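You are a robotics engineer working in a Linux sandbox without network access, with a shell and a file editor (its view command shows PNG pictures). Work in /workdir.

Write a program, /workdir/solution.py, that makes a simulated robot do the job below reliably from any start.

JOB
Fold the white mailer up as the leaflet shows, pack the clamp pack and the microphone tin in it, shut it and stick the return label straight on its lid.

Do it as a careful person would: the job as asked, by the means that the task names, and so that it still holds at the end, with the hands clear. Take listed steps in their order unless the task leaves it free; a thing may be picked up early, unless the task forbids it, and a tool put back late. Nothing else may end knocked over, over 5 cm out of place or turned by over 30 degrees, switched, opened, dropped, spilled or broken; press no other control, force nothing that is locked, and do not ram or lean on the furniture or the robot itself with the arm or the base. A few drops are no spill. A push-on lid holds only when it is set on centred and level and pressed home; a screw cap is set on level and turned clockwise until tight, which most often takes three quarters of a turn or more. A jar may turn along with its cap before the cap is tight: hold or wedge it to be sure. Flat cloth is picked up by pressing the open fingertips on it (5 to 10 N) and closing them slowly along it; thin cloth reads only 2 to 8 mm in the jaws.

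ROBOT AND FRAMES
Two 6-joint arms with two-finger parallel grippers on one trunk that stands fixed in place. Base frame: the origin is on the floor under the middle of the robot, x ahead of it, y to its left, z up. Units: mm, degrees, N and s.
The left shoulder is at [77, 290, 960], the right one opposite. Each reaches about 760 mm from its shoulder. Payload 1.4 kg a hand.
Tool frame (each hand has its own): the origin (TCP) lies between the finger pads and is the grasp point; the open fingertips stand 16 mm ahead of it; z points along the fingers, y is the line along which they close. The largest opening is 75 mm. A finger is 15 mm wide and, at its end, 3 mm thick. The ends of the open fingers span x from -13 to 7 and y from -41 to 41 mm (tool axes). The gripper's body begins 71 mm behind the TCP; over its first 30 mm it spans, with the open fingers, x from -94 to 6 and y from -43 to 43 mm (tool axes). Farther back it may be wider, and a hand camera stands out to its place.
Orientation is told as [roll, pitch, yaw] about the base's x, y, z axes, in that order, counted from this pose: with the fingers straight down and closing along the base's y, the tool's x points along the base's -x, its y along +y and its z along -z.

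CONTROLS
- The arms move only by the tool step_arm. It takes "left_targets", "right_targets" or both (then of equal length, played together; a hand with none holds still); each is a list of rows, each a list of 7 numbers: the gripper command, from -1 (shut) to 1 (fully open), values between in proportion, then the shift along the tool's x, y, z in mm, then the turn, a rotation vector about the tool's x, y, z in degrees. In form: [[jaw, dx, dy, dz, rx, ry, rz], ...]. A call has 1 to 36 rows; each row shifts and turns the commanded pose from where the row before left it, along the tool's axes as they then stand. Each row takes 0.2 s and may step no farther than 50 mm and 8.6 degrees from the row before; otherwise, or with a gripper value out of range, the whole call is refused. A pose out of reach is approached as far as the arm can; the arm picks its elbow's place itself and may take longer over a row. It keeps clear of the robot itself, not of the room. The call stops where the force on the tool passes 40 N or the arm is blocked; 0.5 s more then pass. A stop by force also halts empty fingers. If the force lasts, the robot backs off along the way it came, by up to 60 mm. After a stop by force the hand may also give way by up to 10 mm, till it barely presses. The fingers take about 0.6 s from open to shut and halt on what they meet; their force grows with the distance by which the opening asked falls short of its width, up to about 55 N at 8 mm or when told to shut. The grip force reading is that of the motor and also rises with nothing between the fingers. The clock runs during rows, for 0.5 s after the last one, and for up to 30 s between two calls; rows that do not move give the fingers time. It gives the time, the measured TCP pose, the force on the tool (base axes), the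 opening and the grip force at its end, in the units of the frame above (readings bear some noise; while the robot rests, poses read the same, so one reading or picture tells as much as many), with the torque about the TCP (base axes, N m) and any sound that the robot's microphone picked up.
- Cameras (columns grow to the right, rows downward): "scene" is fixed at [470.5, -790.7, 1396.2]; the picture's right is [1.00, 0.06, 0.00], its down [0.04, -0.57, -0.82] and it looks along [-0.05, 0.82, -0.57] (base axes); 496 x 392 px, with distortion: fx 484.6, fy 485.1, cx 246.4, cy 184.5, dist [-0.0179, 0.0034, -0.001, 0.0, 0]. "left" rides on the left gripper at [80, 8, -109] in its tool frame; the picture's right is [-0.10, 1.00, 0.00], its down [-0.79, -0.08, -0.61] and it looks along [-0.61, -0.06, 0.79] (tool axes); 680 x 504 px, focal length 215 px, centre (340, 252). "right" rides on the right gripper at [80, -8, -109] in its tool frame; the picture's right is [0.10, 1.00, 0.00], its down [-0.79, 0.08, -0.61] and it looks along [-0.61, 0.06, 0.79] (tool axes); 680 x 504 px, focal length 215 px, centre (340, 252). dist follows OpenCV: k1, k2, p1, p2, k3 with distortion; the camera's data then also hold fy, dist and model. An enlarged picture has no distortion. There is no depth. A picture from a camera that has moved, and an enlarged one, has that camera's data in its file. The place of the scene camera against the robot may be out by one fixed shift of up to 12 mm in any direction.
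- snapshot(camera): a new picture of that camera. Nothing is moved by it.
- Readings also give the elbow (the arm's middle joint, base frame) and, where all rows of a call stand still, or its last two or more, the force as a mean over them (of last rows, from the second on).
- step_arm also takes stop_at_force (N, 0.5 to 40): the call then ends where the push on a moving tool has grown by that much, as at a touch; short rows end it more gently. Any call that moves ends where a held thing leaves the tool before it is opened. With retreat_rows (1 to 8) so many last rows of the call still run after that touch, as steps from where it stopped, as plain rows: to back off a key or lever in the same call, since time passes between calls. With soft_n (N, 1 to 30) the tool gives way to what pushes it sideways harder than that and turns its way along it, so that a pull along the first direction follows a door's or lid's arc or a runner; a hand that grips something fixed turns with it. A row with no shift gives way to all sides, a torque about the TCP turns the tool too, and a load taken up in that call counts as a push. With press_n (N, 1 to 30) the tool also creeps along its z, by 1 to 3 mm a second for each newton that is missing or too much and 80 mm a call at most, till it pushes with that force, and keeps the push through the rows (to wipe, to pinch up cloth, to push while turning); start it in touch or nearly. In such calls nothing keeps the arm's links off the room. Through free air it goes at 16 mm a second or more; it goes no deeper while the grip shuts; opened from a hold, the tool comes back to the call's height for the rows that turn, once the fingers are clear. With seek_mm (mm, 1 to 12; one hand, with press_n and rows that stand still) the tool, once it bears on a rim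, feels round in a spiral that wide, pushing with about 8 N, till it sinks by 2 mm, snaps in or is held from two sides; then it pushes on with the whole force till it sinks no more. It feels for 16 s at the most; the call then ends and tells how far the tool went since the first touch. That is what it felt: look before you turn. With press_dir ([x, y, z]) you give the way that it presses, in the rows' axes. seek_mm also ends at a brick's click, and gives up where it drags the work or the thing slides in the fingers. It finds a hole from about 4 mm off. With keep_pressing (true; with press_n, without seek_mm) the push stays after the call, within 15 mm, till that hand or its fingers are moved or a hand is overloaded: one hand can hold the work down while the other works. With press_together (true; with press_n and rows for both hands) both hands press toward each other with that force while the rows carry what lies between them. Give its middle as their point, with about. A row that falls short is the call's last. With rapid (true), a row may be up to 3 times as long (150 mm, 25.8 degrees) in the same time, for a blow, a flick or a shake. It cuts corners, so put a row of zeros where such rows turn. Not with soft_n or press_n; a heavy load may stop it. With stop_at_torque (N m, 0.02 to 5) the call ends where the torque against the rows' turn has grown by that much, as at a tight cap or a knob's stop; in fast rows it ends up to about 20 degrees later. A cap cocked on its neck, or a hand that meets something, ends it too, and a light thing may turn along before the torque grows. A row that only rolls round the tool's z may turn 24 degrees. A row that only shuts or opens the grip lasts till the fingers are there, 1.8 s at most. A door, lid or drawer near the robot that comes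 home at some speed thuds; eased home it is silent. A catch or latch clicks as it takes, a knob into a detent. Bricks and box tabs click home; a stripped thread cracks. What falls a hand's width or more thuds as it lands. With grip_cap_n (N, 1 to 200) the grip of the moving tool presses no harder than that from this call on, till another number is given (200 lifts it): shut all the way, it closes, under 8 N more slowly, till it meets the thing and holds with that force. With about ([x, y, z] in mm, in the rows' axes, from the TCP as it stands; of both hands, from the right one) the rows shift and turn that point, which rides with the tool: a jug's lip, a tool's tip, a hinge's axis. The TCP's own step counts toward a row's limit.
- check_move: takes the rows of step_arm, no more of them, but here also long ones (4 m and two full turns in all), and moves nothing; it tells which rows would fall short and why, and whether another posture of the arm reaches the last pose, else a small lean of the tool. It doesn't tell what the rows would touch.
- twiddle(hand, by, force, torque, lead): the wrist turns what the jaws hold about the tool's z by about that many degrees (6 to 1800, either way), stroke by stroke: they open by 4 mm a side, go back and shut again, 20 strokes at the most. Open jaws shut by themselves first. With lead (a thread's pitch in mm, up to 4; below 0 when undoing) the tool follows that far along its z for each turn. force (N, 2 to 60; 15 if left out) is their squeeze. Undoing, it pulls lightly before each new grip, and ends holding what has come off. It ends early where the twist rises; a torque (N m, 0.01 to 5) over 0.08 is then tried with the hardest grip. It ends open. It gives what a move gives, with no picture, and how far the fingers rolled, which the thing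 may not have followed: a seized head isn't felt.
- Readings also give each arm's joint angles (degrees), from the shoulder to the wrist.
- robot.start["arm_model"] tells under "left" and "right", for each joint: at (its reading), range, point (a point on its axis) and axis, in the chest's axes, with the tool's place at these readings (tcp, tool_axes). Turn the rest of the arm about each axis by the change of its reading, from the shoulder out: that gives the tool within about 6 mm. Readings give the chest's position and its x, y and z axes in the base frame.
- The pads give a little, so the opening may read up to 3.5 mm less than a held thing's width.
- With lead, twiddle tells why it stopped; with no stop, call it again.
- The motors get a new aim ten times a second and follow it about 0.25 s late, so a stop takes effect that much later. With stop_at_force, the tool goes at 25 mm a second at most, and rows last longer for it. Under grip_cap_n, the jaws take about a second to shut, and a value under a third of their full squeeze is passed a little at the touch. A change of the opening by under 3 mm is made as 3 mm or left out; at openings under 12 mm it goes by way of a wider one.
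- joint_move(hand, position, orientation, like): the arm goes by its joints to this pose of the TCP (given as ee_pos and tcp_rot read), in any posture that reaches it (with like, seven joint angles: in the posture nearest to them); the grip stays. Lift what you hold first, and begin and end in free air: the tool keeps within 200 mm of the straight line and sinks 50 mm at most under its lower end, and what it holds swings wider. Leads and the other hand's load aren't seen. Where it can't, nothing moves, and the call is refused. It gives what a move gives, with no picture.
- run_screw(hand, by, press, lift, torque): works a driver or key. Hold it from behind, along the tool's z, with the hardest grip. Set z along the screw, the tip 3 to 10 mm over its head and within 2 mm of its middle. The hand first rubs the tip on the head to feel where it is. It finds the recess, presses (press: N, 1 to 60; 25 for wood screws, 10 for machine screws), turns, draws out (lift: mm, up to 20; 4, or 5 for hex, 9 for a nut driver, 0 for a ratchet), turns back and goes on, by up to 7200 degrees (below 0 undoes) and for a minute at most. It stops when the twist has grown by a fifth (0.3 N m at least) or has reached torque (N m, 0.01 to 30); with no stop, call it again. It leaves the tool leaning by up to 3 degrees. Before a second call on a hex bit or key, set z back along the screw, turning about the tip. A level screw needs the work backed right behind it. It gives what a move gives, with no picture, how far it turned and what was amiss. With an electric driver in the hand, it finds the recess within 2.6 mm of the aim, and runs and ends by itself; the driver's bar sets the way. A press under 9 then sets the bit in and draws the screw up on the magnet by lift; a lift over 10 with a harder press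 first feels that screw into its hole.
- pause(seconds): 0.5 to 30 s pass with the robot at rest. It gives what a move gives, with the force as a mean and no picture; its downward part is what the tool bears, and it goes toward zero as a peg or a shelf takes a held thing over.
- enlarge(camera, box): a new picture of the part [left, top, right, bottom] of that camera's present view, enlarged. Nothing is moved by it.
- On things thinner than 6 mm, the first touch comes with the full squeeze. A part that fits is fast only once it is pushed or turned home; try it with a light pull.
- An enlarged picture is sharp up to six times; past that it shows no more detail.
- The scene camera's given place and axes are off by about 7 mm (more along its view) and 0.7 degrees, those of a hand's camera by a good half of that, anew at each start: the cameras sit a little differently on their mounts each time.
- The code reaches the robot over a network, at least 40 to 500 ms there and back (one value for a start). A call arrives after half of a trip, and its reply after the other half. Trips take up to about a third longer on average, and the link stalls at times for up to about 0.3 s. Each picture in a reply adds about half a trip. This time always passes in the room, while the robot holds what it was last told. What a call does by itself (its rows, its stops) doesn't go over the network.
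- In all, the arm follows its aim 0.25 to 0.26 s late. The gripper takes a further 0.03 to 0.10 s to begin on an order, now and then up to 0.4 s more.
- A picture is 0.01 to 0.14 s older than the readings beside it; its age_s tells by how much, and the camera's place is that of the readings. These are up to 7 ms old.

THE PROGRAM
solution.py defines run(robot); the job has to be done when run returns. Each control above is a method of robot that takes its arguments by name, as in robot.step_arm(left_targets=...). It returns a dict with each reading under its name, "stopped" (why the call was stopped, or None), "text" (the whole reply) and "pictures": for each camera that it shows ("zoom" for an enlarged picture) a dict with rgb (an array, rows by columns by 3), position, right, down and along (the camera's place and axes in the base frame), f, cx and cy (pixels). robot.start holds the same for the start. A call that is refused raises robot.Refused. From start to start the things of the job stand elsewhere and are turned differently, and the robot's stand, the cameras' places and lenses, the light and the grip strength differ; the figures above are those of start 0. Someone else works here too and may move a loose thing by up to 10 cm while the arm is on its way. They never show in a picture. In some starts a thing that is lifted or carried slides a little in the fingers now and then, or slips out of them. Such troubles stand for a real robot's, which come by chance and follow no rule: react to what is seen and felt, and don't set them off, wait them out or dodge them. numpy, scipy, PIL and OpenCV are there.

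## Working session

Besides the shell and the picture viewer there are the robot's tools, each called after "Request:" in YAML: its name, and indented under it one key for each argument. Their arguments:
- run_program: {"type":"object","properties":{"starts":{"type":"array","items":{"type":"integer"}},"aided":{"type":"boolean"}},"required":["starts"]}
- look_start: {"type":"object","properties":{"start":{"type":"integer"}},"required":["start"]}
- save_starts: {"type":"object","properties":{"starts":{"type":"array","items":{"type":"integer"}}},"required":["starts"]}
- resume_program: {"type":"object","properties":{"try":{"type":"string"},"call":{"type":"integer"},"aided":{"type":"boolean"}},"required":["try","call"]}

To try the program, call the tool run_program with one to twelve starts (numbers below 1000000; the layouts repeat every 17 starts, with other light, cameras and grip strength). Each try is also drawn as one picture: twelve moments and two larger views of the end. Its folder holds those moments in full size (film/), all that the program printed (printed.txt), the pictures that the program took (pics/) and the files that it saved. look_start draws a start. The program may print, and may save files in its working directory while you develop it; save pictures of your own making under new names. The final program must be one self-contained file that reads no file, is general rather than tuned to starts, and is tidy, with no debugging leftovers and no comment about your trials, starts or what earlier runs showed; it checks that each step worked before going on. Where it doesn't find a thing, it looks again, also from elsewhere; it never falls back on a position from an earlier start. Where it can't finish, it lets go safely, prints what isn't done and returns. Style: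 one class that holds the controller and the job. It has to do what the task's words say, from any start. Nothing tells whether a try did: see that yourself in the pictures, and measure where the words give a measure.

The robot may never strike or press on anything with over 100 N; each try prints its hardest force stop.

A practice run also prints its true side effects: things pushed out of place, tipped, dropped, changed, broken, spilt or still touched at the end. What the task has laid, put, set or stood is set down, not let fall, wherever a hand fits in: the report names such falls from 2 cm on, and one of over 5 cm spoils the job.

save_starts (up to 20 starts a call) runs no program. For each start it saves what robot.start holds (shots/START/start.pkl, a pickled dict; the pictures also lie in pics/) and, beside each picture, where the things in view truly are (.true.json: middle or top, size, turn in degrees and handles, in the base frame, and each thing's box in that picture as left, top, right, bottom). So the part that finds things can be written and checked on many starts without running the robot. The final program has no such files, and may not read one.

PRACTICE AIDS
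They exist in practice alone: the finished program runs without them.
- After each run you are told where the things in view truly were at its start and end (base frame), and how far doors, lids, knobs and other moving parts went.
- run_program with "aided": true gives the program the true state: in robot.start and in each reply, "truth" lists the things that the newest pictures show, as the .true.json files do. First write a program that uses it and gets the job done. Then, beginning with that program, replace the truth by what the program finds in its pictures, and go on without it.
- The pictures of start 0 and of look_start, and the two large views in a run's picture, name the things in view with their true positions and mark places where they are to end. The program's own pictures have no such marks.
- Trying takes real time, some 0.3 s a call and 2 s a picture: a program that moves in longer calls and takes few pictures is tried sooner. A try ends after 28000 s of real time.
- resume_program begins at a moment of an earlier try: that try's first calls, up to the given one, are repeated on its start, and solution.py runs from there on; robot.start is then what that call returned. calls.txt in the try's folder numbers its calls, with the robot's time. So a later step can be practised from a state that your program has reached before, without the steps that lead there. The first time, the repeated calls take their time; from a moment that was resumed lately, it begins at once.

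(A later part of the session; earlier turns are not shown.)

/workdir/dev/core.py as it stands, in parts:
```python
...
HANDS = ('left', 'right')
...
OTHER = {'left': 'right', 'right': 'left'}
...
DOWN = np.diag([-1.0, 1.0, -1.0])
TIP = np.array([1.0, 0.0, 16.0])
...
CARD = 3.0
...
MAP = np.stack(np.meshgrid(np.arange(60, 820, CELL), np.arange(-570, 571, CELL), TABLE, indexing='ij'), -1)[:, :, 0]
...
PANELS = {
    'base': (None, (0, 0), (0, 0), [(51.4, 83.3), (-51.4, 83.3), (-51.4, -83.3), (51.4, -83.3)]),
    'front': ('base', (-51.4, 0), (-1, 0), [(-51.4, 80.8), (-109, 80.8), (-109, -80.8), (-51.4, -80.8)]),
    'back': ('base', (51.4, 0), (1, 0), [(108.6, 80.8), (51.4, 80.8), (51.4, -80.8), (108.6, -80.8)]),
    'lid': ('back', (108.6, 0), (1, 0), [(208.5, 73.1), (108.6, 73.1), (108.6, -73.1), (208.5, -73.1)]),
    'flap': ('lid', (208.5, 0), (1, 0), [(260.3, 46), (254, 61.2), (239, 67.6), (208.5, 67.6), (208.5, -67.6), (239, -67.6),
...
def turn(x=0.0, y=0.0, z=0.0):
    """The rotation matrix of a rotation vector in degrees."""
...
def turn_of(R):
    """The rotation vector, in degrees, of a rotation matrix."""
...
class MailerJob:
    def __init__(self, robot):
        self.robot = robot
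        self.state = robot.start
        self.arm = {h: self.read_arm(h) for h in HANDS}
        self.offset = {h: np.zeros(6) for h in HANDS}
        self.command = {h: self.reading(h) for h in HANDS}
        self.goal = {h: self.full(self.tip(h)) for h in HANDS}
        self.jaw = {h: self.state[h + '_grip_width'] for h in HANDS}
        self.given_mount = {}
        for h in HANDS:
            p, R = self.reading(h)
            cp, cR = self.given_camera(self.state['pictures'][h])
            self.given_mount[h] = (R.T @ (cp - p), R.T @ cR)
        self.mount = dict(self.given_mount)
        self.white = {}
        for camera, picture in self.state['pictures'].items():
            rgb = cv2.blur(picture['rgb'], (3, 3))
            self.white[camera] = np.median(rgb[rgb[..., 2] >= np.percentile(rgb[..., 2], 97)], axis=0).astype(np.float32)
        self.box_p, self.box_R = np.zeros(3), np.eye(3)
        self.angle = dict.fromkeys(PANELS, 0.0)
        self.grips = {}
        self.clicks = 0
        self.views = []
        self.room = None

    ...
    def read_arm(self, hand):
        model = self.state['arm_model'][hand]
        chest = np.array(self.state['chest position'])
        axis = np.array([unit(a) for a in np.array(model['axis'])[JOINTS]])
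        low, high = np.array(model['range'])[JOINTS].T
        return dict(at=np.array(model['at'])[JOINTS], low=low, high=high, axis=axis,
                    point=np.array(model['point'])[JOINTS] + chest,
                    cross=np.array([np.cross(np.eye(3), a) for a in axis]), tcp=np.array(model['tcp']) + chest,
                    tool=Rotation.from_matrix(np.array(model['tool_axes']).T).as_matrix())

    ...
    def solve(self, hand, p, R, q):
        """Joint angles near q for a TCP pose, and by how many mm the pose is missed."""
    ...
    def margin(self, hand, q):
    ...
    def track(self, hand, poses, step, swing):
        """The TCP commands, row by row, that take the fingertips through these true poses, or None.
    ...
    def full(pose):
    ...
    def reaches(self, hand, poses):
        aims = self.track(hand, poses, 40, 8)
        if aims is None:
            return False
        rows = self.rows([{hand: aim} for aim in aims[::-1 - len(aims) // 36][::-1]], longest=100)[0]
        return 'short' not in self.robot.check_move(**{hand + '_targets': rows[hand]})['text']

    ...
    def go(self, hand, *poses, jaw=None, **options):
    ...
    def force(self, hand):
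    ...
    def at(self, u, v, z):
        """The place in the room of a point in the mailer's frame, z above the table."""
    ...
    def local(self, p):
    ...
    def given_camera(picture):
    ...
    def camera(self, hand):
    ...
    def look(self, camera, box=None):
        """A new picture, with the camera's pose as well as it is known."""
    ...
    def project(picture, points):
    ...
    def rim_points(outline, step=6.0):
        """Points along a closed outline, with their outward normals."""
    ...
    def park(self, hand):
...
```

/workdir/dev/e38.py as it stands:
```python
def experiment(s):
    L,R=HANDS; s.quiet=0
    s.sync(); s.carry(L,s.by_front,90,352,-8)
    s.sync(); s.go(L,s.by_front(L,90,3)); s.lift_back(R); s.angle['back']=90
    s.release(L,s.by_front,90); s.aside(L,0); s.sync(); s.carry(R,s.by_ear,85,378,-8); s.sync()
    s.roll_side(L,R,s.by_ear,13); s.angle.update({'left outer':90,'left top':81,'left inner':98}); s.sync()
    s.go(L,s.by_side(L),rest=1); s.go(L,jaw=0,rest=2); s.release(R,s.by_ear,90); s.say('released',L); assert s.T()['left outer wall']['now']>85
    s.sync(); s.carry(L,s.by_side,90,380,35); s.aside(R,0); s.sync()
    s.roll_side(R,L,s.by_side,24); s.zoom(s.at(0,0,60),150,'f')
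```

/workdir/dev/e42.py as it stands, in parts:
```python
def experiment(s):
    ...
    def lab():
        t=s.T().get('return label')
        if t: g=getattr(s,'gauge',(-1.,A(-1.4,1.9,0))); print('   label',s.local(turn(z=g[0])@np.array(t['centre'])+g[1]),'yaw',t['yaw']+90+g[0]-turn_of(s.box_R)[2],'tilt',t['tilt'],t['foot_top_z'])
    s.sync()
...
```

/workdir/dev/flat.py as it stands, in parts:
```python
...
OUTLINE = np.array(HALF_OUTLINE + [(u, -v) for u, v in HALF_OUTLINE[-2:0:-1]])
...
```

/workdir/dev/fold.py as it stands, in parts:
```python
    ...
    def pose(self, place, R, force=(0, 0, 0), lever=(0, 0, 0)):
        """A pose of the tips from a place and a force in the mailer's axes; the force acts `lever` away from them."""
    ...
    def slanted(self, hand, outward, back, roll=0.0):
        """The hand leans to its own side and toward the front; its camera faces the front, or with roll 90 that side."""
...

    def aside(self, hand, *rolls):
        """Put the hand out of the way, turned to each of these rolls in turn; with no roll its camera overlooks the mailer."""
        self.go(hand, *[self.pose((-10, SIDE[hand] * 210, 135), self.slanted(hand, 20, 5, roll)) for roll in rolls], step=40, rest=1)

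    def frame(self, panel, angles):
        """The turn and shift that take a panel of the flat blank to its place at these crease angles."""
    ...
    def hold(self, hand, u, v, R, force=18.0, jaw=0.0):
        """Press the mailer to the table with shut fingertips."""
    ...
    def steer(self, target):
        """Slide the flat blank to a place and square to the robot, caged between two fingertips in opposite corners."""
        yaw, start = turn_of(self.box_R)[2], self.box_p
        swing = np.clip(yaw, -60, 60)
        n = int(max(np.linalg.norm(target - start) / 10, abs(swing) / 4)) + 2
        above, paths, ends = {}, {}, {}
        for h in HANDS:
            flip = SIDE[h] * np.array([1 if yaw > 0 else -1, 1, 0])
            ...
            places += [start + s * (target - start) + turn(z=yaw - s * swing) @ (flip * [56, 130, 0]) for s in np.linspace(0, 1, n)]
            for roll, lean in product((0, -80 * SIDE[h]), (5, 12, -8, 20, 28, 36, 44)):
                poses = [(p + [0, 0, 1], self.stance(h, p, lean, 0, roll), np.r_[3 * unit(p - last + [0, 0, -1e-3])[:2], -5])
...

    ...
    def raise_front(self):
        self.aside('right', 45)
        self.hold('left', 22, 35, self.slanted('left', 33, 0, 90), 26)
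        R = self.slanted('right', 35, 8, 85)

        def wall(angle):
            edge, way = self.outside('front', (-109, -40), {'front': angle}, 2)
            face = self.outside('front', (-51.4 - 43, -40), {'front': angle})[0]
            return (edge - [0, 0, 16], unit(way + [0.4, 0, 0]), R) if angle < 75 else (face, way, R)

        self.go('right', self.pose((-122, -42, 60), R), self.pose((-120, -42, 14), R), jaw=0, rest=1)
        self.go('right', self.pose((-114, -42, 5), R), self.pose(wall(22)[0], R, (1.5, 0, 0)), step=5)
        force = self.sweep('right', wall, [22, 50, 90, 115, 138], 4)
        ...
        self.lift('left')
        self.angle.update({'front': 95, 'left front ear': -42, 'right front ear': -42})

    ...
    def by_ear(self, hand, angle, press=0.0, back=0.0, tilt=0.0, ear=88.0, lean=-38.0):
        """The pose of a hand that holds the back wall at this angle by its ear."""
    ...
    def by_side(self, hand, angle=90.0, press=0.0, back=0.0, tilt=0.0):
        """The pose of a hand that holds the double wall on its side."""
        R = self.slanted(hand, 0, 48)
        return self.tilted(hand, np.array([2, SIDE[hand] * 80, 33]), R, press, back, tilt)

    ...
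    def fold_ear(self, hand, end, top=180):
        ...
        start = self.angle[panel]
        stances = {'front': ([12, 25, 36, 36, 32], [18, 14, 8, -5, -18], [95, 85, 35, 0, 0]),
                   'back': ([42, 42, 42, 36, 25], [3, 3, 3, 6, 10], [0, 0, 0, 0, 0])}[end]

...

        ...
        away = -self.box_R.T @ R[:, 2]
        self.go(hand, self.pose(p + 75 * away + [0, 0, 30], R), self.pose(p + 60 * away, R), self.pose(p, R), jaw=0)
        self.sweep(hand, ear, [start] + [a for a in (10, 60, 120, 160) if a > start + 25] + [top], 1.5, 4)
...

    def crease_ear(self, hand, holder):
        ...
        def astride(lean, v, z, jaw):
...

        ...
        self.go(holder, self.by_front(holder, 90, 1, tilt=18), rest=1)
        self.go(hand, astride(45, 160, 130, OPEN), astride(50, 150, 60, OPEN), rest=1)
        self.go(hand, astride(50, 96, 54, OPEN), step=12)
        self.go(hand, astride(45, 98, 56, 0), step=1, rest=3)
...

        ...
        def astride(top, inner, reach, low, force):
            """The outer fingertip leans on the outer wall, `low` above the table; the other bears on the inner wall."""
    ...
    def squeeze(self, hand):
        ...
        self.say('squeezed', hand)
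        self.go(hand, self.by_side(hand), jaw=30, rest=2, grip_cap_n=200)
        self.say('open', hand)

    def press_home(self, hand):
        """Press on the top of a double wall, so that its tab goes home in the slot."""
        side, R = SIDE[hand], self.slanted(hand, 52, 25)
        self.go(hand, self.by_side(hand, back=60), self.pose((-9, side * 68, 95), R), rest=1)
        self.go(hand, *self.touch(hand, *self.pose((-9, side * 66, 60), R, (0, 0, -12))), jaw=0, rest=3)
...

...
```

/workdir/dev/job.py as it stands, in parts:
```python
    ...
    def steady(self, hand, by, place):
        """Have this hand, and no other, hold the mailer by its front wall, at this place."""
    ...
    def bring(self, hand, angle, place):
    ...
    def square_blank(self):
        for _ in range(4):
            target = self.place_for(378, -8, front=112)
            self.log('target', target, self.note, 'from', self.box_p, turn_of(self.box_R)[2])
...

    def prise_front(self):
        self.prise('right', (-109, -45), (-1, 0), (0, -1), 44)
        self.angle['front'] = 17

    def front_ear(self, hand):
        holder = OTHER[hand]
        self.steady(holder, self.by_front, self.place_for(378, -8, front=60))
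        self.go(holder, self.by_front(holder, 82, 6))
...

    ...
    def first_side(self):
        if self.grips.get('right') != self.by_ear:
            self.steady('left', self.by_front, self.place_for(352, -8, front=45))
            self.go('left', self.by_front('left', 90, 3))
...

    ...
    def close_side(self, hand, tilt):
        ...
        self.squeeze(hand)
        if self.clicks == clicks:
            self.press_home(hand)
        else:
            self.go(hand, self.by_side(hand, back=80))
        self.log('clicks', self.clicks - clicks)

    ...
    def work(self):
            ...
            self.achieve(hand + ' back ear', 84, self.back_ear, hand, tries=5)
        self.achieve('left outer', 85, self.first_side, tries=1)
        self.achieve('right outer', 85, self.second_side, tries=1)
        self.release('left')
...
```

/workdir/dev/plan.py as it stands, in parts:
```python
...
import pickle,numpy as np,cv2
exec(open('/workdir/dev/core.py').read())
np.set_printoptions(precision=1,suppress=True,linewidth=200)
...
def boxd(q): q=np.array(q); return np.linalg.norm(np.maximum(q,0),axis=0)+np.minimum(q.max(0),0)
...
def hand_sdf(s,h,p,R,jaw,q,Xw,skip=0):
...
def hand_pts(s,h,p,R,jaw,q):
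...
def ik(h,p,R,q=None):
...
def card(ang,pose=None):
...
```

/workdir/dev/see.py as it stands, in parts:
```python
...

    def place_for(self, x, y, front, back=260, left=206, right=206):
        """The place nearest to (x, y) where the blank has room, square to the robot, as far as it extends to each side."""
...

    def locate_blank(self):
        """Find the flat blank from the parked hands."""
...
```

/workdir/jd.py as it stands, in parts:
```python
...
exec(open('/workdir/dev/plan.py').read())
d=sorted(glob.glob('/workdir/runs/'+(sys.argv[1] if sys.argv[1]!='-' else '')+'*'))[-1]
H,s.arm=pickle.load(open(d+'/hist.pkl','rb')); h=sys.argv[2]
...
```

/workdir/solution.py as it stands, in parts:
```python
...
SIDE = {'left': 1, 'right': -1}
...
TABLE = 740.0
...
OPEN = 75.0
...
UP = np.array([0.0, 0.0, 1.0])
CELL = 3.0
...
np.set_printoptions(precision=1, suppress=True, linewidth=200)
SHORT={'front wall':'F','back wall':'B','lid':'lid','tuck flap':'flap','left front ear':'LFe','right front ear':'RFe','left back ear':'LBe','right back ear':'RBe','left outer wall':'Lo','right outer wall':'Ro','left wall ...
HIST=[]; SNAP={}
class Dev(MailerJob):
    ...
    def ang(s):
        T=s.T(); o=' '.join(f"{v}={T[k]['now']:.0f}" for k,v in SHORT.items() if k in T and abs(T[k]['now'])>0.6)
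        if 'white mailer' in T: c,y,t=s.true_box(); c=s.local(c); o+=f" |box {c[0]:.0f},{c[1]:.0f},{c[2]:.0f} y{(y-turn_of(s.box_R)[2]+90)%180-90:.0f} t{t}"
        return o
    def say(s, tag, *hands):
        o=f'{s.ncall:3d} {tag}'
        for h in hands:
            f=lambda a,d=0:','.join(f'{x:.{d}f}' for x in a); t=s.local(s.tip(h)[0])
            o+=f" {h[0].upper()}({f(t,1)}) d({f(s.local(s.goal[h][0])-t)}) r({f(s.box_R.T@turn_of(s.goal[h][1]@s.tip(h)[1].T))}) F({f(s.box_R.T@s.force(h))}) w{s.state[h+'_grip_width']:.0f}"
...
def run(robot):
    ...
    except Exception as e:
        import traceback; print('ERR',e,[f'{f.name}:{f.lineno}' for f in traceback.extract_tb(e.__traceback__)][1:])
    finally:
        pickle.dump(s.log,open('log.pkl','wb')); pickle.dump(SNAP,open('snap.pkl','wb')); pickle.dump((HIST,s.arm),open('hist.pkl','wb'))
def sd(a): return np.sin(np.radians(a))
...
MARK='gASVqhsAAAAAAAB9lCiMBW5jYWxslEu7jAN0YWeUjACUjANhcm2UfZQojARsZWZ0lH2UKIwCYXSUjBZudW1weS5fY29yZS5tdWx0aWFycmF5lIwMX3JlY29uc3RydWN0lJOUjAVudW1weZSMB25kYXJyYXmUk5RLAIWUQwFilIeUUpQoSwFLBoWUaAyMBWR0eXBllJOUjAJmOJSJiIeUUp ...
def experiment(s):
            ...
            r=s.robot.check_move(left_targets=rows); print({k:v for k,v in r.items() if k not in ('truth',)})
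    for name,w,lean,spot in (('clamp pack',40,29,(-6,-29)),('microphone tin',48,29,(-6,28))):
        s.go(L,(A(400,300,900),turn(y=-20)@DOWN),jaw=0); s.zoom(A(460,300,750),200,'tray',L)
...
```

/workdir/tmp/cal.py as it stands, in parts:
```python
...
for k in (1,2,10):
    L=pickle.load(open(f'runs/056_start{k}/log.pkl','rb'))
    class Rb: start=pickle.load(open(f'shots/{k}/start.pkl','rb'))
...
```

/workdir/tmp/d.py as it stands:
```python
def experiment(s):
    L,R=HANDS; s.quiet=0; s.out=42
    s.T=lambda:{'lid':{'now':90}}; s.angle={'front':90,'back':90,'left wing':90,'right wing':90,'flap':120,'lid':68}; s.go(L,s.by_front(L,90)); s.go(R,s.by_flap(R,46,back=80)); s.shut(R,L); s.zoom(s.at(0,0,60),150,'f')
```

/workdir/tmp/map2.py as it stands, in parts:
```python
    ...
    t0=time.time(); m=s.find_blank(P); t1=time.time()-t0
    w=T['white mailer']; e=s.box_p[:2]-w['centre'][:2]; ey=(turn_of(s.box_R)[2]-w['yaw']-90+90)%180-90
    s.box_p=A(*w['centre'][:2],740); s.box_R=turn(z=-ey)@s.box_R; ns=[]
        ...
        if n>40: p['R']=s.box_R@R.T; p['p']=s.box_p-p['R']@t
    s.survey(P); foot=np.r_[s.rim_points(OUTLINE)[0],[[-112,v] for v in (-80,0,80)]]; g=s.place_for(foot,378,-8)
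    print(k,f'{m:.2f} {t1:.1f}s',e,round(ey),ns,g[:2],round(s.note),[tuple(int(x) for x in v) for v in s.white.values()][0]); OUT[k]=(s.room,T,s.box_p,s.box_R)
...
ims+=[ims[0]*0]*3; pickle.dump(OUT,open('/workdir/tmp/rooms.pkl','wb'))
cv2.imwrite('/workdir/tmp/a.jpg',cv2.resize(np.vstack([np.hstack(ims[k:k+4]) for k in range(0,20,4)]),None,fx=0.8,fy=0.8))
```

```bash
cd /workdir; df -h /workdir | tail -1; du -sh runs; cat >> dev/see.py <<'E'

    # ---------------------------------------------------------------- the mailer as it is folded

    def look_at(self, camera, points):
        """A picture that is enlarged to these points, as far as they are in view."""
        view = dict(self.lens[camera])
        if camera in HANDS:
            view['p'], view['R'] = self.camera(camera)
        size = view['size']
        uv = np.clip(self.project(view, points), 0, size)
        half = size / 2 * np.clip((np.ptp(uv, axis=0) / size).max() + 0.06, 0.2, 1)
        middle = np.clip((uv.min(0) + uv.max(0)) / 2, half, size - half)
        return self.look(camera, np.r_[middle - half, middle + half])

    def corners(self):
        frames = {panel: self.frame(panel, self.angle) for panel in PANELS}
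        return np.array([self.at(*(R @ [u, v, CARD / 2] + t)) for panel, (R, t) in frames.items() for u, v in PANELS[panel][3]])
E
python3 - <<'E'
t=open('/workdir/dev/core.py').read()
t=t.replace("        self.white = {}\n","        self.white, self.lens = {}, {}\n")
t=t.replace("axis=0).astype(np.float32)\n","""axis=0).astype(np.float32)
            self.lens[camera] = dict(zip('pR', self.given_camera(picture)), size=np.array(rgb.shape[1::-1]),
                                     **{key: picture[key] for key in ('f', 'cx', 'cy')})
""")
open('/workdir/dev/core.py','w').write(t)
E
cat > dev/devtools.py <<'E'

import pickle, base64, zlib, time
np.set_printoptions(precision=1, suppress=True, linewidth=200)
SHORT={'front':'F','back':'B','lid':'lid','flap':'flap','left front ear':'LFe','right front ear':'RFe','left back ear':'LBe','right back ear':'RBe','left outer':'Lo','right outer':'Ro','left top':'Lt','right top':'Rt','left inner':'Li','right inner':'Ri','left wing':'Lw','right wing':'Rw'}
HIST=[]; SNAP={}; PICS=[]; LINES=[]
def plain(k): return k.replace('white mailer ','').replace(' wall top',' top').replace(' wall','').replace('tuck ','').replace('lid wing','wing')
class Dev(MailerJob):
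    aided=('see','thing','label')
    def __init__(s, robot):
        s.ncall=0; s.tag=''; s.known={}
        class W:
            def __getattr__(w, n):
                a=getattr(robot,n)
                if n in ('start','Refused'): return a
                def f(**k):
                    s.ncall+=1; r=a(**k)
                    if r.get('truth') is not None: s.truth=r['truth']
                    for line in r['text'].split('\n'):
                        if n!='check_move' and any(x in line for x in ('sound','heard','click','stopped','reach','thud')): s.log('   !',s.ncall,line[:130])
                    return r
                return f
        st=dict(robot.start)
        if 'arm_model' not in st or 'left' not in st.get('pictures',{}) or st['time']>0:
            s.robot=W(); s.state=st; s.truth=st.get('truth'); return
        super().__init__(W()); s.truth=st.get('truth')
    def log(s,*a): LINES.append(' '.join(str(x) for x in a))
    def on_look(s, camera, picture, reply):
        pic={k:v for k,v in picture.items() if k!='rgb'}; pic['jpg']=cv2.imencode('.jpg',picture['rgb'][...,::-1],[cv2.IMWRITE_JPEG_QUALITY,96,cv2.IMWRITE_JPEG_SAMPLING_FACTOR,cv2.IMWRITE_JPEG_SAMPLING_FACTOR_444])[1]
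        PICS.append(dict(tag=s.tag,call=s.ncall,cam=camera,pic=pic,truth=reply.get('truth'),box=(s.box_p,s.box_R),tips={h:s.tip(h) for h in HANDS},jaw={h:s.state[h+'_grip_width'] for h in HANDS},q={h:s.joints(h) for h in HANDS},ang=dict(s.angle),gauge=getattr(s,'gauge',None),grips=list(s.grips)))
    def move(s,*a,**k):
        try: super().move(*a,**k)
        finally:
            s.snap(); HIST.append(dict(call=s.ncall,r=None,cmd=dict(s.command),goal=dict(s.goal),state={k:v for k,v in s.state.items() if k not in ('pictures','truth')}))
    def T(s): return {plain(t['name']):t for t in s.truth or []}
    def ang(s):
        T=s.T(); o=' '.join(f"{v}={T[k]['now']:.0f}" for k,v in SHORT.items() if k in T and abs(T[k]['now'])>0.6)
        if 'white mailer' in T: c,y,t=s.true_box(); c=s.local(c); o+=f" |box {c[0]:.0f},{c[1]:.0f},{c[2]:.0f} y{(y-turn_of(s.box_R)[2]+90)%180-90:.0f} t{t}"
        return o
    def say(s, tag, *hands):
        o=f'{s.ncall:3d} {tag}'
        for h in hands:
            f=lambda a,d=0:','.join(f'{x:.{d}f}' for x in a); t=s.local(s.tip(h)[0])
            o+=f" {h[0].upper()}({f(t)}) d({f(s.local(s.goal[h][0])-t)}) r({f(s.box_R.T@turn_of(s.goal[h][1]@s.tip(h)[1].T))}) F({f(s.box_R.T@s.force(h))}) w{s.state[h+'_grip_width']:.0f}"
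        if tag[0]=='>': o+=f' @{s.box_p[0]:.0f},{s.box_p[1]:.0f},{turn_of(s.box_R)[2]:.0f}'
        s.log(o,s.ang()); s.snap()
    def zoom(s, P, half, tag='', cam='scene'):
        s.tag=tag; return s.look_at(cam,P+half*np.r_[np.eye(3),-np.eye(3)])
    def gauged(s,p): g=getattr(s,'gauge',(0,A(0,0,0))); return turn(z=g[0])@np.array(p,float)+g[1]
    def true_box(s):
        m=s.T()['white mailer']; return s.gauged(m['centre']),m['yaw']+90+getattr(s,'gauge',(0,))[0],m['tilt']
    def calibrate(s):
        s.tag='cal'; super().calibrate(); T={}
        for p in PICS[-3:]: T.update({t['name']:t for t in p['truth'] or []})
        if 'white mailer' in T:
            m=T['white mailer']; d=(turn_of(s.box_R)[2]-m['yaw']-90+90)%180-90; s.gauge=(d,np.r_[(s.box_p-turn(z=d)@np.array(m['centre']))[:2],0]); s.log('gauge %.1f'%d,s.box_p[:2]-m['centre'][:2])
        s.roomz=zlib.compress(np.clip(s.room,-99,99).astype(np.int8).tobytes()); s.snap()
    def gather(s,n):
        T={}
        for p in PICS[-n:]: T.update({plain(t['name']):t for t in p['truth'] or []})
        s.truth=list(T.values()) or s.truth
    def see(s,hands,*doubtful):
        hands=[hands] if isinstance(hands,str) else list(hands); s.tag='see '+','.join(hands)+':'+','.join(doubtful)
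        if 'see' not in s.aided: super().see(hands,*doubtful); s.gather(len(hands)); s.snap(); return
        for c in (*HANDS,'scene'): s.look_at(c,s.corners())
        s.gather(3); T=s.T()
        if 'white mailer' in T: c,yaw,_=s.true_box(); y=turn_of(s.box_R)[2]; s.box_R=turn(z=y+(yaw-y+90)%180-90); s.box_p=np.r_[c[:2],740.]
        for k,v in T.items():
            if 'now' in v: s.angle[k]=v['now']
        s.log('   (not listed:',[k for k in doubtful if k not in T],')') if any(k not in T for k in doubtful) else 0; s.snap()
    def find_thing(s,hand,name,near=None):
        s.tag='thing '+name
        if 'thing' not in s.aided: return super().find_thing(hand,name,near)
        if near is None: s.go(hand,(A(400,300,900),turn(y=-20)@DOWN),jaw=0,rest=1); s.look(hand); s.look('scene'); s.gather(2)
        else: s.look_at(hand,near+60*np.r_[np.eye(3),-np.eye(3)])
        t=s.T()[{'tin':'microphone tin','pack':'clamp pack'}[name]]; s.log('  ',t); return np.r_[s.gauged(t['centre'])[:2],t['foot_top_z'][1]-1.],t['yaw']+s.gauge[0]
    def holds_thing(s,hand,name):
        s.tag='in '+name
        if 'thing' not in s.aided: return super().holds_thing(hand,name)
        s.look_at(hand,s.corners()); t=s.T().get({'tin':'microphone tin','pack':'clamp pack'}[name]); s.log('   in',t and s.local(s.gauged(t['centre']))); return True
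    def find_label(s,hand):
        s.tag='label'
        if 'label' not in s.aided: return super().find_label(hand)
        s.go(hand,(A(390,-320,940),turn(y=-15)@DOWN),jaw=0,rest=1); s.look('scene'); s.look(hand); s.gather(2)
        t=s.T()['return label']; s.log('  ',t); return s.gauged(t['centre']),turn(z=(t['yaw']+180)%180-90+s.gauge[0])
    def held_label(s,hand):
        s.tag='held'
        if 'label' not in s.aided: return super().held_label(hand)
        for c in (hand,'scene',OTHER[hand]): s.look_at(c,s.tip(hand)[0]+85*np.r_[np.eye(3),-np.eye(3)])
        s.gather(3); t=s.T()['return label']; d=s.local(s.gauged(t['centre']))-s.local(s.tip(hand)[0]); s.log('   held',d,t['yaw'],t['tilt'])
        return np.hypot(d[0],d[2])+42.5,d[1],(t['yaw']+s.gauge[0]-turn_of(s.box_R)[2]+180)%180-90
    def snap(s):
        d={k:v for k,v in s.__dict__.items() if k not in ('robot','state','truth','views','room','roomz')}
        d['grips']={h:getattr(b,'__name__','by_ear') for h,b in s.grips.items()}
        d['state']={k:v for k,v in s.state.items() if k not in ('pictures','truth','arm_model')}
        SNAP[s.ncall]=(zlib.compress(pickle.dumps(d)),getattr(s,'roomz',None))
    def restore(s,mark):
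        d,s.roomz=mark; s.__dict__.update(pickle.loads(zlib.decompress(d))); s.views=[]
        s.grips={h:getattr(s,b) for h,b in s.grips.items()}
        if s.roomz: s.room=np.frombuffer(zlib.decompress(s.roomz),np.int8).reshape(MAP.shape[:2]).astype(float)
def run(robot):
    s=Dev(robot)
    try:
        if MARK: s.restore(pickle.loads(base64.b64decode(MARK)))
        experiment(s)
    except Exception as e:
        import traceback; s.log('ERR',e,[f'{f.name}:{f.lineno}' for f in traceback.extract_tb(e.__traceback__)][2:])
    finally:
        pickle.dump((PICS,s.white),open('log.pkl','wb')); pickle.dump(SNAP,open('snap.pkl','wb')); pickle.dump((HIST,s.arm),open('hist.pkl','wb')); open('lines.txt','w').write('\n'.join(LINES)+'\n')
def sd(a): return np.sin(np.radians(a))
def cd(a): return np.cos(np.radians(a))
A=lambda *a: np.array(a,float)
E
cat > mk.py <<'E'
import sys,base64,glob,pickle
# mk.py exp.py [run:call]
src=''.join(open('/workdir/dev/'+f).read() for f in ('core.py','see.py','fold.py','job.py','devtools.py'))
mark=b''
if len(sys.argv)>2:
    r,c=sys.argv[2].split(':'); d=sorted(glob.glob('/workdir/runs/'+r+'*'))[-1]; S=pickle.load(open(d+'/snap.pkl','rb')); mark=pickle.dumps(S[int(c)])
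src+=f'\nMARK={base64.b64encode(mark).decode()!r}\n'+open(sys.argv[1]).read()
compile(src,'solution.py','exec'); open('/workdir/solution.py','w').write(src)
E
cat > tmp/load.py <<'E'
import pickle,sys,glob
exec(''.join(open('/workdir/dev/'+f).read() for f in ('core.py','see.py','fold.py','job.py','devtools.py'))+'\nMARK=""\n')
def folder(run): return sorted(glob.glob('/workdir/runs/'+run+'*'))[-1]
def load(run,call=None):
    S=pickle.load(open(folder(run)+'/snap.pkl','rb')); s=Dev.__new__(Dev); s.restore(S[max(k for k in S if k<=(call or 9999))]); s.truth=None; return s
def pics(run):
    P=pickle.load(open(folder(run)+'/log.pkl','rb'))[0]
    for p in P: p['pic']['rgb']=cv2.imdecode(p['pic']['jpg'],1)[...,::-1]
    return P
E
cat > show.py <<'E'
import sys,glob,pickle,cv2,numpy as np
# show.py run a-b[,c-d] [cams lrs] [cols]: montage of the logged pictures with calls in these ranges
d=sorted(glob.glob('/workdir/runs/'+sys.argv[1].strip('-')+'*'))[-1]
L=pickle.load(open(d+'/log.pkl','rb'))[0]; cams=sys.argv[3] if len(sys.argv)>3 else 'lrs'
rg=[[int(x) for x in r.split('-')] for r in sys.argv[2].split(',')]
sel=[i for i,p in enumerate(L) if any(r[0]<=p['call']<=r[-1] for r in rg) and p['cam'][0] in cams]
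n=len(sel); cols=int(sys.argv[4]) if len(sys.argv)>4 else (3 if n<=9 else 4 if n<=16 else 5); w=min(520,1560//cols); h=int(w*0.75)
ims=[]
for i in sel:
    im=cv2.resize(cv2.imdecode(L[i]['pic']['jpg'],1),(w,h),interpolation=cv2.INTER_AREA); im=(255*(im/255.)**0.8).astype(np.uint8)
    cv2.putText(im,f"c{L[i]['call']} {L[i]['cam'][0]} {L[i]['tag'][-22:]}",(5,16),0,0.5,(0,255,0),2); ims.append(im)
while len(ims)%cols and n>cols: ims.append(np.zeros_like(ims[0]))
cv2.imwrite('/workdir/tmp/a.jpg',np.vstack([np.hstack(ims[k:k+cols]) for k in range(0,len(ims),cols)])); print(d,n)
E
printf 'def experiment(s):\n    s.work()\n' > dev/all.py
cat > dry.py <<'E'
# dry.py layout[,layout] [lim] [exp.py]: run the job on a perfect fake robot, report clearances per call
import sys,types,traceback
exec(open('/workdir/dev/plan.py').read())
src=''.join(open('/workdir/dev/'+f).read() for f in ('core.py','see.py','fold.py','job.py','devtools.py'))+'\nMARK=""\n'+open(sys.argv[3] if len(sys.argv)>3 else '/workdir/dev/all.py').read()
G={}; exec(src,G); ROOMS=pickle.load(open('/workdir/tmp/rooms.pkl','rb'))
def short(a): return {v:a[k] for k,v in G['SHORT'].items()}
class Dry(G['MailerJob']):
    lim=float(sys.argv[2]) if len(sys.argv)>2 else 4
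    def __init__(d,k):
        d.q={}; d.ncall=0; d.out={}; d.k=k
        super().__init__(Rb); d.state=dict(d.state); d.room,d.T,d.box_p,d.box_R=ROOMS[k]; d.obst=[]
        t=d.T['return label']; M=turn(z=(t['yaw']+180)%180-90); d.label=(A(*t['centre']),M); d.obst.append(('feeder',d.label[0]+M@A(41,0,-38),M,A(60,59,37.5)))
        for n in ('loan tray','clamp pack','microphone tin'): t=d.T[n]; d.obst.append((n[-4:],A(*t['centre']),turn(z=t['yaw']+(90 if n!='loan tray' else 90)),A(*t['size'])/2))
        for h in HANDS: d.goal[h]=d.full(d.park(h)); d.q[h]=ik(h,*d.park(h))[0]
        d.cur={h:(*d.tip(h),0) for h in HANDS}
    def joints(d,h): return d.q[h] if h in d.q else super().joints(h)
    def tip(d,h): return d.goal[h][:2] if hasattr(d,'goal') else super().tip(h)
    def body(d,P,r): return min((boxd([P[:,0]-165,np.abs(P[:,2]-875)-15,np.abs(P[:,1])-420])-r)[:-16].min(),(boxd([np.hypot(P[:,0]-60,np.abs(P[:,1])-300)-55,np.abs(P[:,2]-950)-70])-r)[:-22].min())
    def reaches(d,h,poses):
        T=d.track(h,poses,40,8); q=d.joints(h)
        for p,R,j in T or []:
            q=d.solve(h,p,R,q)[0]
            if d.body(*hand_pts(s,h,p+R@TIP,R,j,q)[:2])<8: return False
        return T is not None
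    def move(d,left=None,right=None,jaw=None,step=30.,swing=7.,rest=0,**o):
        st=[f for f in traceback.extract_stack()[1:-1] if f.name not in('go','experiment','work','achieve','settle')]; where=' '.join(f.name for f in st[-2:])+f':{st[-1].lineno}'
        d.ncall+=1; d.jaw.update(jaw or {}); paths={h:p for h,p in zip(HANDS,(left,right)) if p}; T={h:d.track(h,p,step,swing) for h,p in paths.items()}; w={}
        for h in T:
            if T[h] is None: w[h[0]+'UNREACH']=-[k for k in range(len(paths[h])) if d.track(h,paths[h][:k+1],step,swing) is None][0]; T[h]=[]; d.q[h]=ik(h,*paths[h][-1][:2])[0]
        s.box_p,s.box_R=d.box_p,d.box_R; n=max([len(t) for t in T.values()]+[0])
        X=card(short(d.angle)); names=np.concatenate([[n]*len(x) for n,x in X.items()]); Xw=np.concatenate(list(X.values()))
        for k in range(n):
            for h in T:
                if T[h]:
                    p,R,j=T[h][min(k,len(T[h])-1)]; d.q[h]=d.solve(h,p,R,d.joints(h))[0]; d.cur[h]=(p+R@TIP,R,j)
            for h in T if (n-1-k)%2==0 else []:
                o_=G['OTHER'][h]; P,r,dep=hand_pts(s,h,*d.cur[h],d.joints(h)); f,b,_=hand_sdf(s,o_,*d.goal[o_][:2],d.jaw[o_],d.joints(o_),P) if o_ not in T else hand_sdf(s,o_,*d.cur[o_],d.joints(o_),P)
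                c=[('arm',(np.minimum(f,b)-r).min()),('board',d.body(P,r)-4),('joint',d.margin(h,d.joints(h))+1)]
                c+=[(nm,(boxd((np.abs((P-c0)@M)-hs).T)-r).min()) for nm,c0,M,hs in d.obst if 'pick' not in where and 'take_label' not in where and 'pack' not in where]
                if st[-1].name in ('aside','flap','stick_label','take_label','pick') or 'back=' in (st[-1].line or ''):
                    f,b,_=hand_sdf(s,h,*d.cur[h],d.joints(h),Xw); c.append((':'+names[np.minimum(f+4,b).argmin()],np.minimum(f+4,b).min()))
                for nm,v in c: w[h[0]+nm]=min(w.get(h[0]+nm,999),v)
        for h in paths:
            d.goal[h]=d.full(paths[h][-1]); d.jaw[h]=d.cur[h][2]; d.cur[h]=(*d.goal[h][:2],d.jaw[h])
        for h in HANDS: d.state[h+'_grip_width']=getattr(d,'w',51)
        for k,v in w.items():
            if v<d.lim: OUT.setdefault((where,k),{}).setdefault(d.k,[]).append(v)
    def say(d,*a): pass
    def log(d,*a):
        if 'trouble' in a[0]: print(d.k,*a)
    def see(d,*a): pass
    def calibrate(d):
        for h in HANDS: d.go(h,d.park(h))
    locate_blank=calibrate
    def find_thing(d,h,n,near=None):
        if near is None: d.go(h,(A(400,300,900),turn(y=-20)@DOWN),jaw=0)
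        t=d.T[{'tin':'microphone tin','pack':'clamp pack'}[n]]; return A(*t['centre'][:2],760),t['yaw']
    def pick(d,h,n): d.w=super().pick(h,n); d.state[h+'_grip_width']=d.w; return d.w
    def holds_thing(d,*a): return True
    def find_label(d,h): d.go(h,(A(390,-320,940),turn(y=-15)@DOWN),jaw=0); return d.label
    def held_label(d,h): return 72,0,0
OUT={}
for k in (range(17) if sys.argv[1]=='all' else eval('['+sys.argv[1]+']')):
    d=Dry(k)
    try: G['experiment'](d)
    except Exception as e: print(k,'ERR',e,[f'{f.name}:{f.lineno}' for f in traceback.extract_tb(e.__traceback__)][2:])
for (where,k),v in OUT.items(): print(where,k,' '.join(f'{n}:{min(x):.0f}' for n,x in v.items()) if len(v)<7 else f'x{len(v)} {min(map(min,v.values())):.0f}..{max(map(min,v.values())):.0f}')
E
python3 tmp/map2.py 2>&1 | tail -3
```

```text
/dev/vda        252G  2.2G   79G   3% /
785M	runs
                                                                                        ~~~~~~~~~~~^^^^^^^^^^^^^
  File "<string>", line 477, in place_for
ValueError: setting an array element with a sequence. The requested array has an inhomogeneous shape after 1 dimensions. The detected shape was (2,) + inhomogeneous part.
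```

```bash
cd /workdir; sed -i 's/g=s.place_for(foot,378,-8)/g=s.place_for(378,-8,112)/' tmp/map2.py; python3 tmp/map2.py | cut -d'[' -f4 | cut -d'(' -f1 | tr '\n' ';'; time python3 dry.py 0,10 4
```

```text
417.  -8.] 15 ;375. -11.] 15 ;372.   1.] 15 ;384.  25.] 15 ;405.  -8.] 15 ;417. -14.] 15 ;378. -17.] 15 ;378.  -8.] 24 ;372. -17.] 15 ;378.  -8.] 24 ;342. -20.] 15 ;363.  -8.] 15 ;372. -38.] 15 ;357.   7.] 15 ;420.  -8.] 15 ;372. -17.] 15 ;321. -20.] 15 ;Traceback (most recent call last):
  File "/workdir/dry.py", line 64, in <module>
    d=Dry(k)
  File "/workdir/dry.py", line 13, in __init__
    for n in ('loan tray','clamp pack','microphone tin'): t=d.T[n]; d.obst.append((n[-4:],A(*t['centre']),turn(z=t['yaw']+(90 if n!='loan tray' else 90)),A(*t['size'])/2))
                                                            ~~~^^^
KeyError: 'loan tray'

real	0m4.877s
user	0m4.972s
sys	0m0.095s
```

```bash
cd /workdir; python3 - <<'E'
t=open('dry.py').read()
a=t.index("        for n in ('loan tray'"); b=t.index("        for h in HANDS: d.goal[h]=d.full(d.park")
t=t[:a]+"""        a,b=[A(*d.T[n]['centre']) for n in ('clamp pack','microphone tin')]; M=turn(z=np.degrees(np.arctan2(*(a-b)[1::-1])))
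        d.obst+=[('tray',(a+b)/2-A(0,0,8),M,A(100,55,4)),('pack',a,M,A(22,28,8.5)),('tin',b,M,A(23,23,8.5))]
"""+t[b:]
open('dry.py','w').write(t)
E
time python3 dry.py 0,10 4
```

```text
prise_front prise:638 rUNREACH 0:0
prise_front prise:640 rUNREACH 0:0
back_ear crease_ear:753 rfeeder 0:4 10:-11
back_ear crease_ear:754 rfeeder 0:3 10:-6
flap:1162 l:Lo 0:2 10:2
stick_label:1018 l:lid 0:-0 10:-0
square_blank steer:595 lUNREACH 10:0
square_blank steer:595 lboard 10:-33
square_blank steer:595 ljoint 10:1
square_blank steer:598 lUNREACH 10:0
square_blank steer:598 larm 10:-20
square_blank steer:598 lboard 10:-46
square_blank steer:598 rarm 10:-20
square_blank steer:606 lboard 10:-38
square_blank calibrate:54 lboard 10:-12
raise_front:655 rboard 10:-8
raise_front:656 rboard 10:2
raise_front:661 rfeeder 10:1
raise_front:663 rfeeder 10:1
front_ear fold_ear:739 lboard 10:-7
front_ear fold_ear:739 rboard 10:-7
back_ear fold_ear:739 rfeeder 10:3
close_side roll_side:813 lboard 10:2
close_side roll_side:818 lboard 10:1
close_side roll_side:820 lboard 10:1
close_side roll_side:822 lboard 10:2
close_side press_home:841 lboard 10:-16
second_side grip:700 lboard 10:-27
second_side release:725 rboard 10:-6
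inspect aside:528 rboard 10:2
stick_label take_label:999 rjoint 10:3
stick_label:1016 larm 10:2
stick_label:1018 larm 10:2
real	0m9.753s
user	0m9.816s
sys	0m0.120s
```

```bash
cd /workdir; python3 - <<'E'
t=open('dev/fold.py').read()
def rep(a,b):
    global t
    assert a in t,a
    t=t.replace(a,b)
rep("product((0, -80 * SIDE[h]), (5, 12, -8, 20, 28, 36, 44))","product((0, -80 * SIDE[h]), (5, 12, -8, 20, -20, 28, 36, 44))")
rep("astride(45, 160, 130, OPEN), astride(50, 150, 60, OPEN), rest=1)\n        self.go(hand, astride(50, 96, 54, OPEN), step=12)","astride(45, 160, 130, OPEN), astride(50, 138, 84, OPEN), rest=1)\n        self.go(hand, astride(50, 118, 60, OPEN), astride(50, 96, 54, OPEN), step=12)")
rep("R = self.slanted(hand, 0, 48)","R = self.slanted(hand, 0, 40)")
rep("self.pose(p + 75 * away + [0, 0, 30], R), self.pose(p + 60 * away, R), self.pose(p, R), jaw=0)","self.pose(p + 40 * away + 65 * UP, R), self.pose(p + 40 * away + 15 * UP, R), self.pose(p, R), jaw=0)")
rep("self.go('right', self.pose((-122, -42, 60), R), self.pose((-120, -42, 14), R), jaw=0, rest=1)","self.go('right', self.pose((-105, -50, 70), R), self.pose((-120, -42, 30), R), self.pose((-120, -42, 14), R), jaw=0, rest=1)")
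rep("R = self.slanted('right', 35, 8, 85)","R = self.slanted('right', 35, np.interp(self.box_p[0], [335, 375], [0, 8]), 85)")
open('dev/fold.py','w').write(t)
t=open('dev/job.py').read()
rep("front=112","front=60")
rep("""        if self.clicks == clicks:
            self.press_home(hand)
        else:
            self.go(hand, self.by_side(hand, back=80))
""","""        self.go(hand, self.pose((0, SIDE[hand] * 80, 100), self.slanted(hand, 0, 30)))
        if self.box_p[0] < 365:
            self.bring(OTHER[hand], 90, self.place_for(380, 0, front=60, back=100, left=100))
        if self.clicks == clicks:
            self.press_home(hand)
""")
open('dev/job.py','w').write(t)
t=open('dev/fold.py').read()
rep("self.go(hand, self.by_side(hand), jaw=30, rest=2, grip_cap_n=200)","self.go(hand, jaw=30, rest=2, grip_cap_n=200)")
rep("self.go(hand, self.by_side(hand, back=60), self.pose((-9, side * 68, 95), R), rest=1)","self.go(hand, self.pose((-9, side * 68, 95), R), jaw=0, rest=1)")
open('dev/fold.py','w').write(t)
E
time python3 dry.py all 2
```

```text
close_side roll_side:822 rarm x17 -8..-7
flap:1163 l:Lo x17 2..2
stick_label:1018 l:lid x17 -0..1
raise_front:661 rfeeder 1:-13 10:-5 12:-15 16:-13
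raise_front:663 rfeeder 1:-13 10:-5 12:-15 16:-13
back_ear crease_ear:754 rfeeder 1:2 2:-16 10:-4 12:2 16:-2
back_ear crease_ear:753 rfeeder 2:-5
back_ear crease_ear:755 rfeeder 2:-3
back_ear crease_ear:760 rfeeder 2:-10
back_ear crease_ear:761 rfeeder 2:-10
back_ear fold_ear:739 rfeeder 2:-23
fold_ear sweep:554 rfeeder 2:-13
stick_label:1005 rUNREACH 4:0 13:0 15:-1
stick_label:1011 rUNREACH 4:0 13:0 15:0
stick_label:1013 rUNREACH 4:0 13:0 15:0
stick_label:1020 rUNREACH 4:0 13:0 15:0
stick_label:1021 rUNREACH 4:0 13:0 15:0
stick_label aside:528 rUNREACH 4:0 13:0 15:0
square_blank steer:598 lboard 10:0
raise_front lift:574 larm 10:-1 13:2 16:-2
front_ear fold_ear:739 lboard 10:-3 16:-17
front_ear fold_ear:739 rboard 10:-3 16:-17
close_side roll_side:818 lboard 10:1
close_side roll_side:820 lboard 10:1
stick_label:1016 larm 10:2
stick_label:1018 larm 10:2
lift_back grip:700 rUNREACH 11:0
raise_front:665 rfeeder 12:-3 16:1
back_ear crease_ear:752 rfeeder 12:-0 16:-2
stick_label:1018 l:B 15:-1
raise_front:655 rboard 16:-9
raise_front:656 rboard 16:-6
fold_ear sweep:554 lboard 16:-3
fold_ear sweep:554 rboard 16:-3
real	1m24.514s
user	1m23.650s
sys	0m0.606s
```

```bash
cd /workdir; python3 - <<'E'
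def rep(a,b):
    global t
    assert a in t,a
    t=t.replace(a,b)
t=open('dev/fold.py').read()
rep("R = self.slanted(hand, 0, 40)","R = self.slanted(hand, 0, 48)")
rep("self.hold('left', 22, 35, self.slanted('left', 33, 0, 90), 26)","self.hold('left', 22, 42, self.slanted('left', 39, 0, 90), 26)")
rep("self.slanted('right', 35, np.interp(self.box_p[0], [335, 375], [0, 8]), 85)","self.slanted('right', 27, self.roomy(0, 8), 85)")
rep("(-109, -40)","(-109, -45)"); rep("(-51.4 - 43, -40)","(-51.4 - 43, -45)"); rep("-120, -42,","-120, -46,"); rep("-114, -42,","-114, -46,")
rep("[18, 14, 8, -5, -18]","[self.roomy(9, 18), self.roomy(9, 14), 8, -5, -18]")
rep("    def aside(self",'''    def roomy(self, near, far):
        """A lean toward the robot, which has to be the less the nearer to it the mailer lies."""
        return np.interp(self.box_p[0], [340, 375], [near, far])

    def aside(self''')
open('dev/fold.py','w').write(t)
t=open('dev/see.py').read()
a=t.index("    def place_for"); b=t.index("    def locate_blank")
t=t[:a]+'''    def place_for(self, x, y, back=261, left=206, right=206, hand=()):
        """The place nearest to (x, y) with room for the blank, as far as it extends to each side, and for a hand at these spots."""
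        shifts = np.stack(np.meshgrid(np.arange(342 - x, 70, CELL), np.arange(-75, 76, CELL)), -1).reshape(-1, 2)

        def room(spots):
            cells = np.round((shifts[:, None] + spots + [x, y] - MAP[0, 0, :2]) / CELL).astype(int)
            return self.room[tuple(np.clip(cells, 0, np.array(self.room.shape) - 1).transpose(2, 0, 1))].min(1)

        worth = np.minimum(room(self.rim_points(np.clip(OUTLINE, [-52, -right], [back, left]))[0]), 15)
        self.note = worth.copy()
        if hand:
            worth += 0.6 * np.minimum(room(np.array(hand)), 10)
        best = (worth - 0.15 * np.linalg.norm(shifts * [1.5, 1], axis=1)).argmax()
        self.note = self.note[best]
        return np.r_[shifts[best] + [x, y], TABLE]

'''+t[b:]
open('dev/see.py','w').write(t)
t=open('dev/job.py').read()
t=t.replace(", front=60","").replace(", front=45","")
rep("""        self.steady(OTHER[hand], self.by_front, self.place_for(378, -8))
""","""        self.steady(OTHER[hand], self.by_front, self.place_for(378, -8, hand=[(u, SIDE[hand] * 215) for u in (80, 130, 180)] * (hand == 'right')))
""")
open('dev/job.py','w').write(t)
E
sed -i 's/place_for(378,-8,112)/place_for(378,-8)/' tmp/map2.py
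cat > tmp/t.py <<'E'
def experiment(s):
    s.calibrate=None; out=[]
    m,M=s.find_label('right'); g=s.goal['right']
    for lean in (45,35,25,15):
        for roll in (90,-90):
            st=turn(y=-lean)@turn(z=roll)@DOWN; p,R=m+M@[-29,0,0],M@st
            if s.reaches('right',[(p-60*R[:,2]+50*UP,R),(p,R),(p+M@[-25,0,90],R)]): out.append((lean,roll))
    print(s.k,m[:2],round(turn_of(M)[2]),out)
    if s.k==0:
        for lean in (45,35,25,15):
          for roll in (90,-90):
            st=turn(y=-lean)@turn(z=roll)@DOWN
            print(lean,roll,[y for y in range(-90,61,15) if s.reaches('right',[(A(378,-200,900),st),(A(376,y,885),st),(A(343,y,810),st)])])
        for x in range(342,400,6):
            s.box_p,s.box_R=A(x,-8,740),np.eye(3); s.aside('right',0); o=[]
            for f in (lambda:[s.by_ear('right',0,back=80,lean=-8),s.by_ear('right',0,lean=-8),s.by_ear('right',60,3,lean=-8)],):
                o.append(s.reaches('right',f()))
            s.go('right',s.by_ear('right',0,lean=-8),s.by_ear('right',27,lean=-8)); o.append(s.reaches('right',[s.by_ear('right',27),s.by_ear('right',85,3)])); print(x,o,end=';')
E
python3 dry.py all -99 tmp/t.py
```

```text
0 [ 460. -315.] -11 [(45, 90), (45, -90), (35, 90), (35, -90), (25, 90), (25, -90), (15, 90), (15, -90)]
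45 90 [-90, -75, -60, -45, -30, -15, 0, 15, 30, 45, 60]
45 -90 []
35 90 [-90, -75, -60, -45, -30, -15, 0, 15, 30, 45, 60]
35 -90 []
25 90 [-90, -75, -60, -45, -30, -15, 0, 15, 30, 45, 60]
25 -90 []
15 90 [-90, -75, -60, -45, -30, -15, 0, 15, 30, 45, 60]
15 -90 []
0 ERR list index out of range ['go:249', 'move:27']
1 [ 355. -299.] -2 [(35, 90), (35, -90), (25, 90), (25, -90), (15, 90), (15, -90)]
2 [ 463. -249.] 16 [(45, 90), (45, -90), (35, 90), (35, -90), (25, 90), (25, -90), (15, 90), (15, -90)]
3 [ 570. -364.] -13 [(45, 90), (45, -90), (35, 90), (35, -90), (25, 90), (25, -90), (15, 90), (15, -90)]
4 [ 565. -445.] 14 [(45, -90), (35, -90), (25, -90), (15, -90)]
5 [ 531. -323.] -28 [(45, 90), (45, -90), (35, 90), (35, -90), (25, 90), (25, -90), (15, 90), (15, -90)]
6 [ 437. -373.] 7 [(45, 90), (45, -90), (35, 90), (35, -90), (25, 90), (25, -90), (15, 90), (15, -90)]
7 [ 430. -322.] 2 [(45, 90), (45, -90), (35, 90), (35, -90), (25, 90), (25, -90), (15, 90), (15, -90)]
8 [ 311. -373.] -21 [(35, 90), (25, 90), (15, 90), (15, -90)]
9 [ 431. -337.] -8 [(45, 90), (45, -90), (35, 90), (35, -90), (25, 90), (25, -90), (15, 90), (15, -90)]
10 [ 330. -317.] 22 [(35, -90), (25, -90), (15, 90), (15, -90)]
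11 [ 330. -316.] -32 [(35, 90), (25, 90), (15, 90)]
12 [ 355. -312.] -6 [(35, 90), (35, -90), (25, 90), (25, -90), (15, 90), (15, -90)]
13 [ 417. -395.] 21 [(45, -90), (35, -90), (25, -90), (15, -90)]
14 [ 557. -340.] -15 [(45, 90), (45, -90), (35, 90), (35, -90), (25, 90), (25, -90), (15, 90), (15, -90)]
15 [ 360. -398.] 15 [(45, -90), (35, -90), (25, -90), (15, -90)]
16 [ 298. -301.] 2 [(25, 90), (25, -90), (15, 90), (15, -90)]
```

```bash
cd /workdir; cat > tmp/t.py <<'E'
def experiment(s):
    out=[]
    m,M=s.find_label('right'); g=s.goal['right']
    for lean in (45,38,30,22):
        o=[]
        for skew in (-40,-24,-12,0,12,24,40):
            st=turn(y=-lean)@turn(x=-skew)@turn(z=90)@DOWN; p,R=m+M@[-29,0,0],M@st
            if s.reaches('right',[(p-40*R[:,2]+50*UP,R),(p,R),(p+M@[-15,0,90],R),(A(378,-120,900),st),(A(376,40,885),st),(A(343,40,810),st)]): o.append(skew)
        out.append((lean,o))
        if len(o)>2: break
    print(s.k,m[:2],round(turn_of(M)[2]),out)
    if s.k==0:
        print(turn(x=-24)@DOWN[:,2])
        for x in range(342,400,8):
            s.box_p,s.box_R=A(x,-8,740),np.eye(3); s.aside('right',0); o=[]
            for l in (-8,0):
              o.append([int(s.reaches('right',[q])) for q in [s.by_ear('right',0,back=80,lean=l),s.by_ear('right',0,lean=l),s.by_ear('right',60,3,lean=l)]])
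            o.append([int(s.reaches('right',[q])) for q in [s.by_ear('right',27),s.by_ear('right',27,back=80),s.by_ear('right',85,3)]]); print(x,o)
E
python3 dry.py all -99 tmp/t.py
```

```text
0 [ 460. -315.] -11 [(45, [-40, -24, -12, 0, 12, 24])]
[ 0.  -0.4 -0.9]
342 [[1, 1, 1], [1, 1, 1], [1, 1, 1]]
350 [[1, 1, 1], [1, 1, 1], [1, 0, 1]]
358 [[1, 1, 1], [1, 1, 1], [1, 0, 1]]
366 [[0, 1, 1], [1, 1, 1], [1, 0, 1]]
374 [[0, 1, 1], [1, 1, 1], [1, 0, 1]]
382 [[0, 1, 1], [1, 1, 1], [1, 0, 1]]
390 [[0, 1, 1], [1, 1, 1], [0, 0, 1]]
398 [[0, 0, 1], [1, 1, 1], [0, 0, 1]]
1 [ 355. -299.] -2 [(45, [12, 24]), (38, [-24, -12, 0, 12])]
2 [ 463. -249.] 16 [(45, [-24, -12, 0, 12, 24])]
3 [ 570. -364.] -13 [(45, [-40, -24, -12, 0, 12, 24])]
4 [ 565. -445.] 14 [(45, [12, 24]), (38, [12]), (30, [12]), (22, [12])]
5 [ 531. -323.] -28 [(45, [-40, -24, -12, 0, 12, 24])]
6 [ 437. -373.] 7 [(45, [0, 12, 24])]
7 [ 430. -322.] 2 [(45, [-24, -12, 0, 12, 24])]
8 [ 311. -373.] -21 [(45, [24]), (38, [12]), (30, [-24, -12, 0, 12])]
9 [ 431. -337.] -8 [(45, [-24, -12, 0, 12, 24])]
10 [ 330. -317.] 22 [(45, []), (38, []), (30, []), (22, [0, 12])]
11 [ 330. -316.] -32 [(45, [12, 24]), (38, [-12, 0, 12])]
12 [ 355. -312.] -6 [(45, [12, 24]), (38, [-24, -12, 0, 12])]
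13 [ 417. -395.] 21 [(45, [24]), (38, []), (30, []), (22, [])]
14 [ 557. -340.] -15 [(45, [-40, -24, -12, 0, 12, 24])]
15 [ 360. -398.] 15 [(45, []), (38, []), (30, []), (22, [])]
16 [ 298. -301.] 2 [(45, []), (38, []), (30, [12]), (22, [-12, 0, 12])]
```

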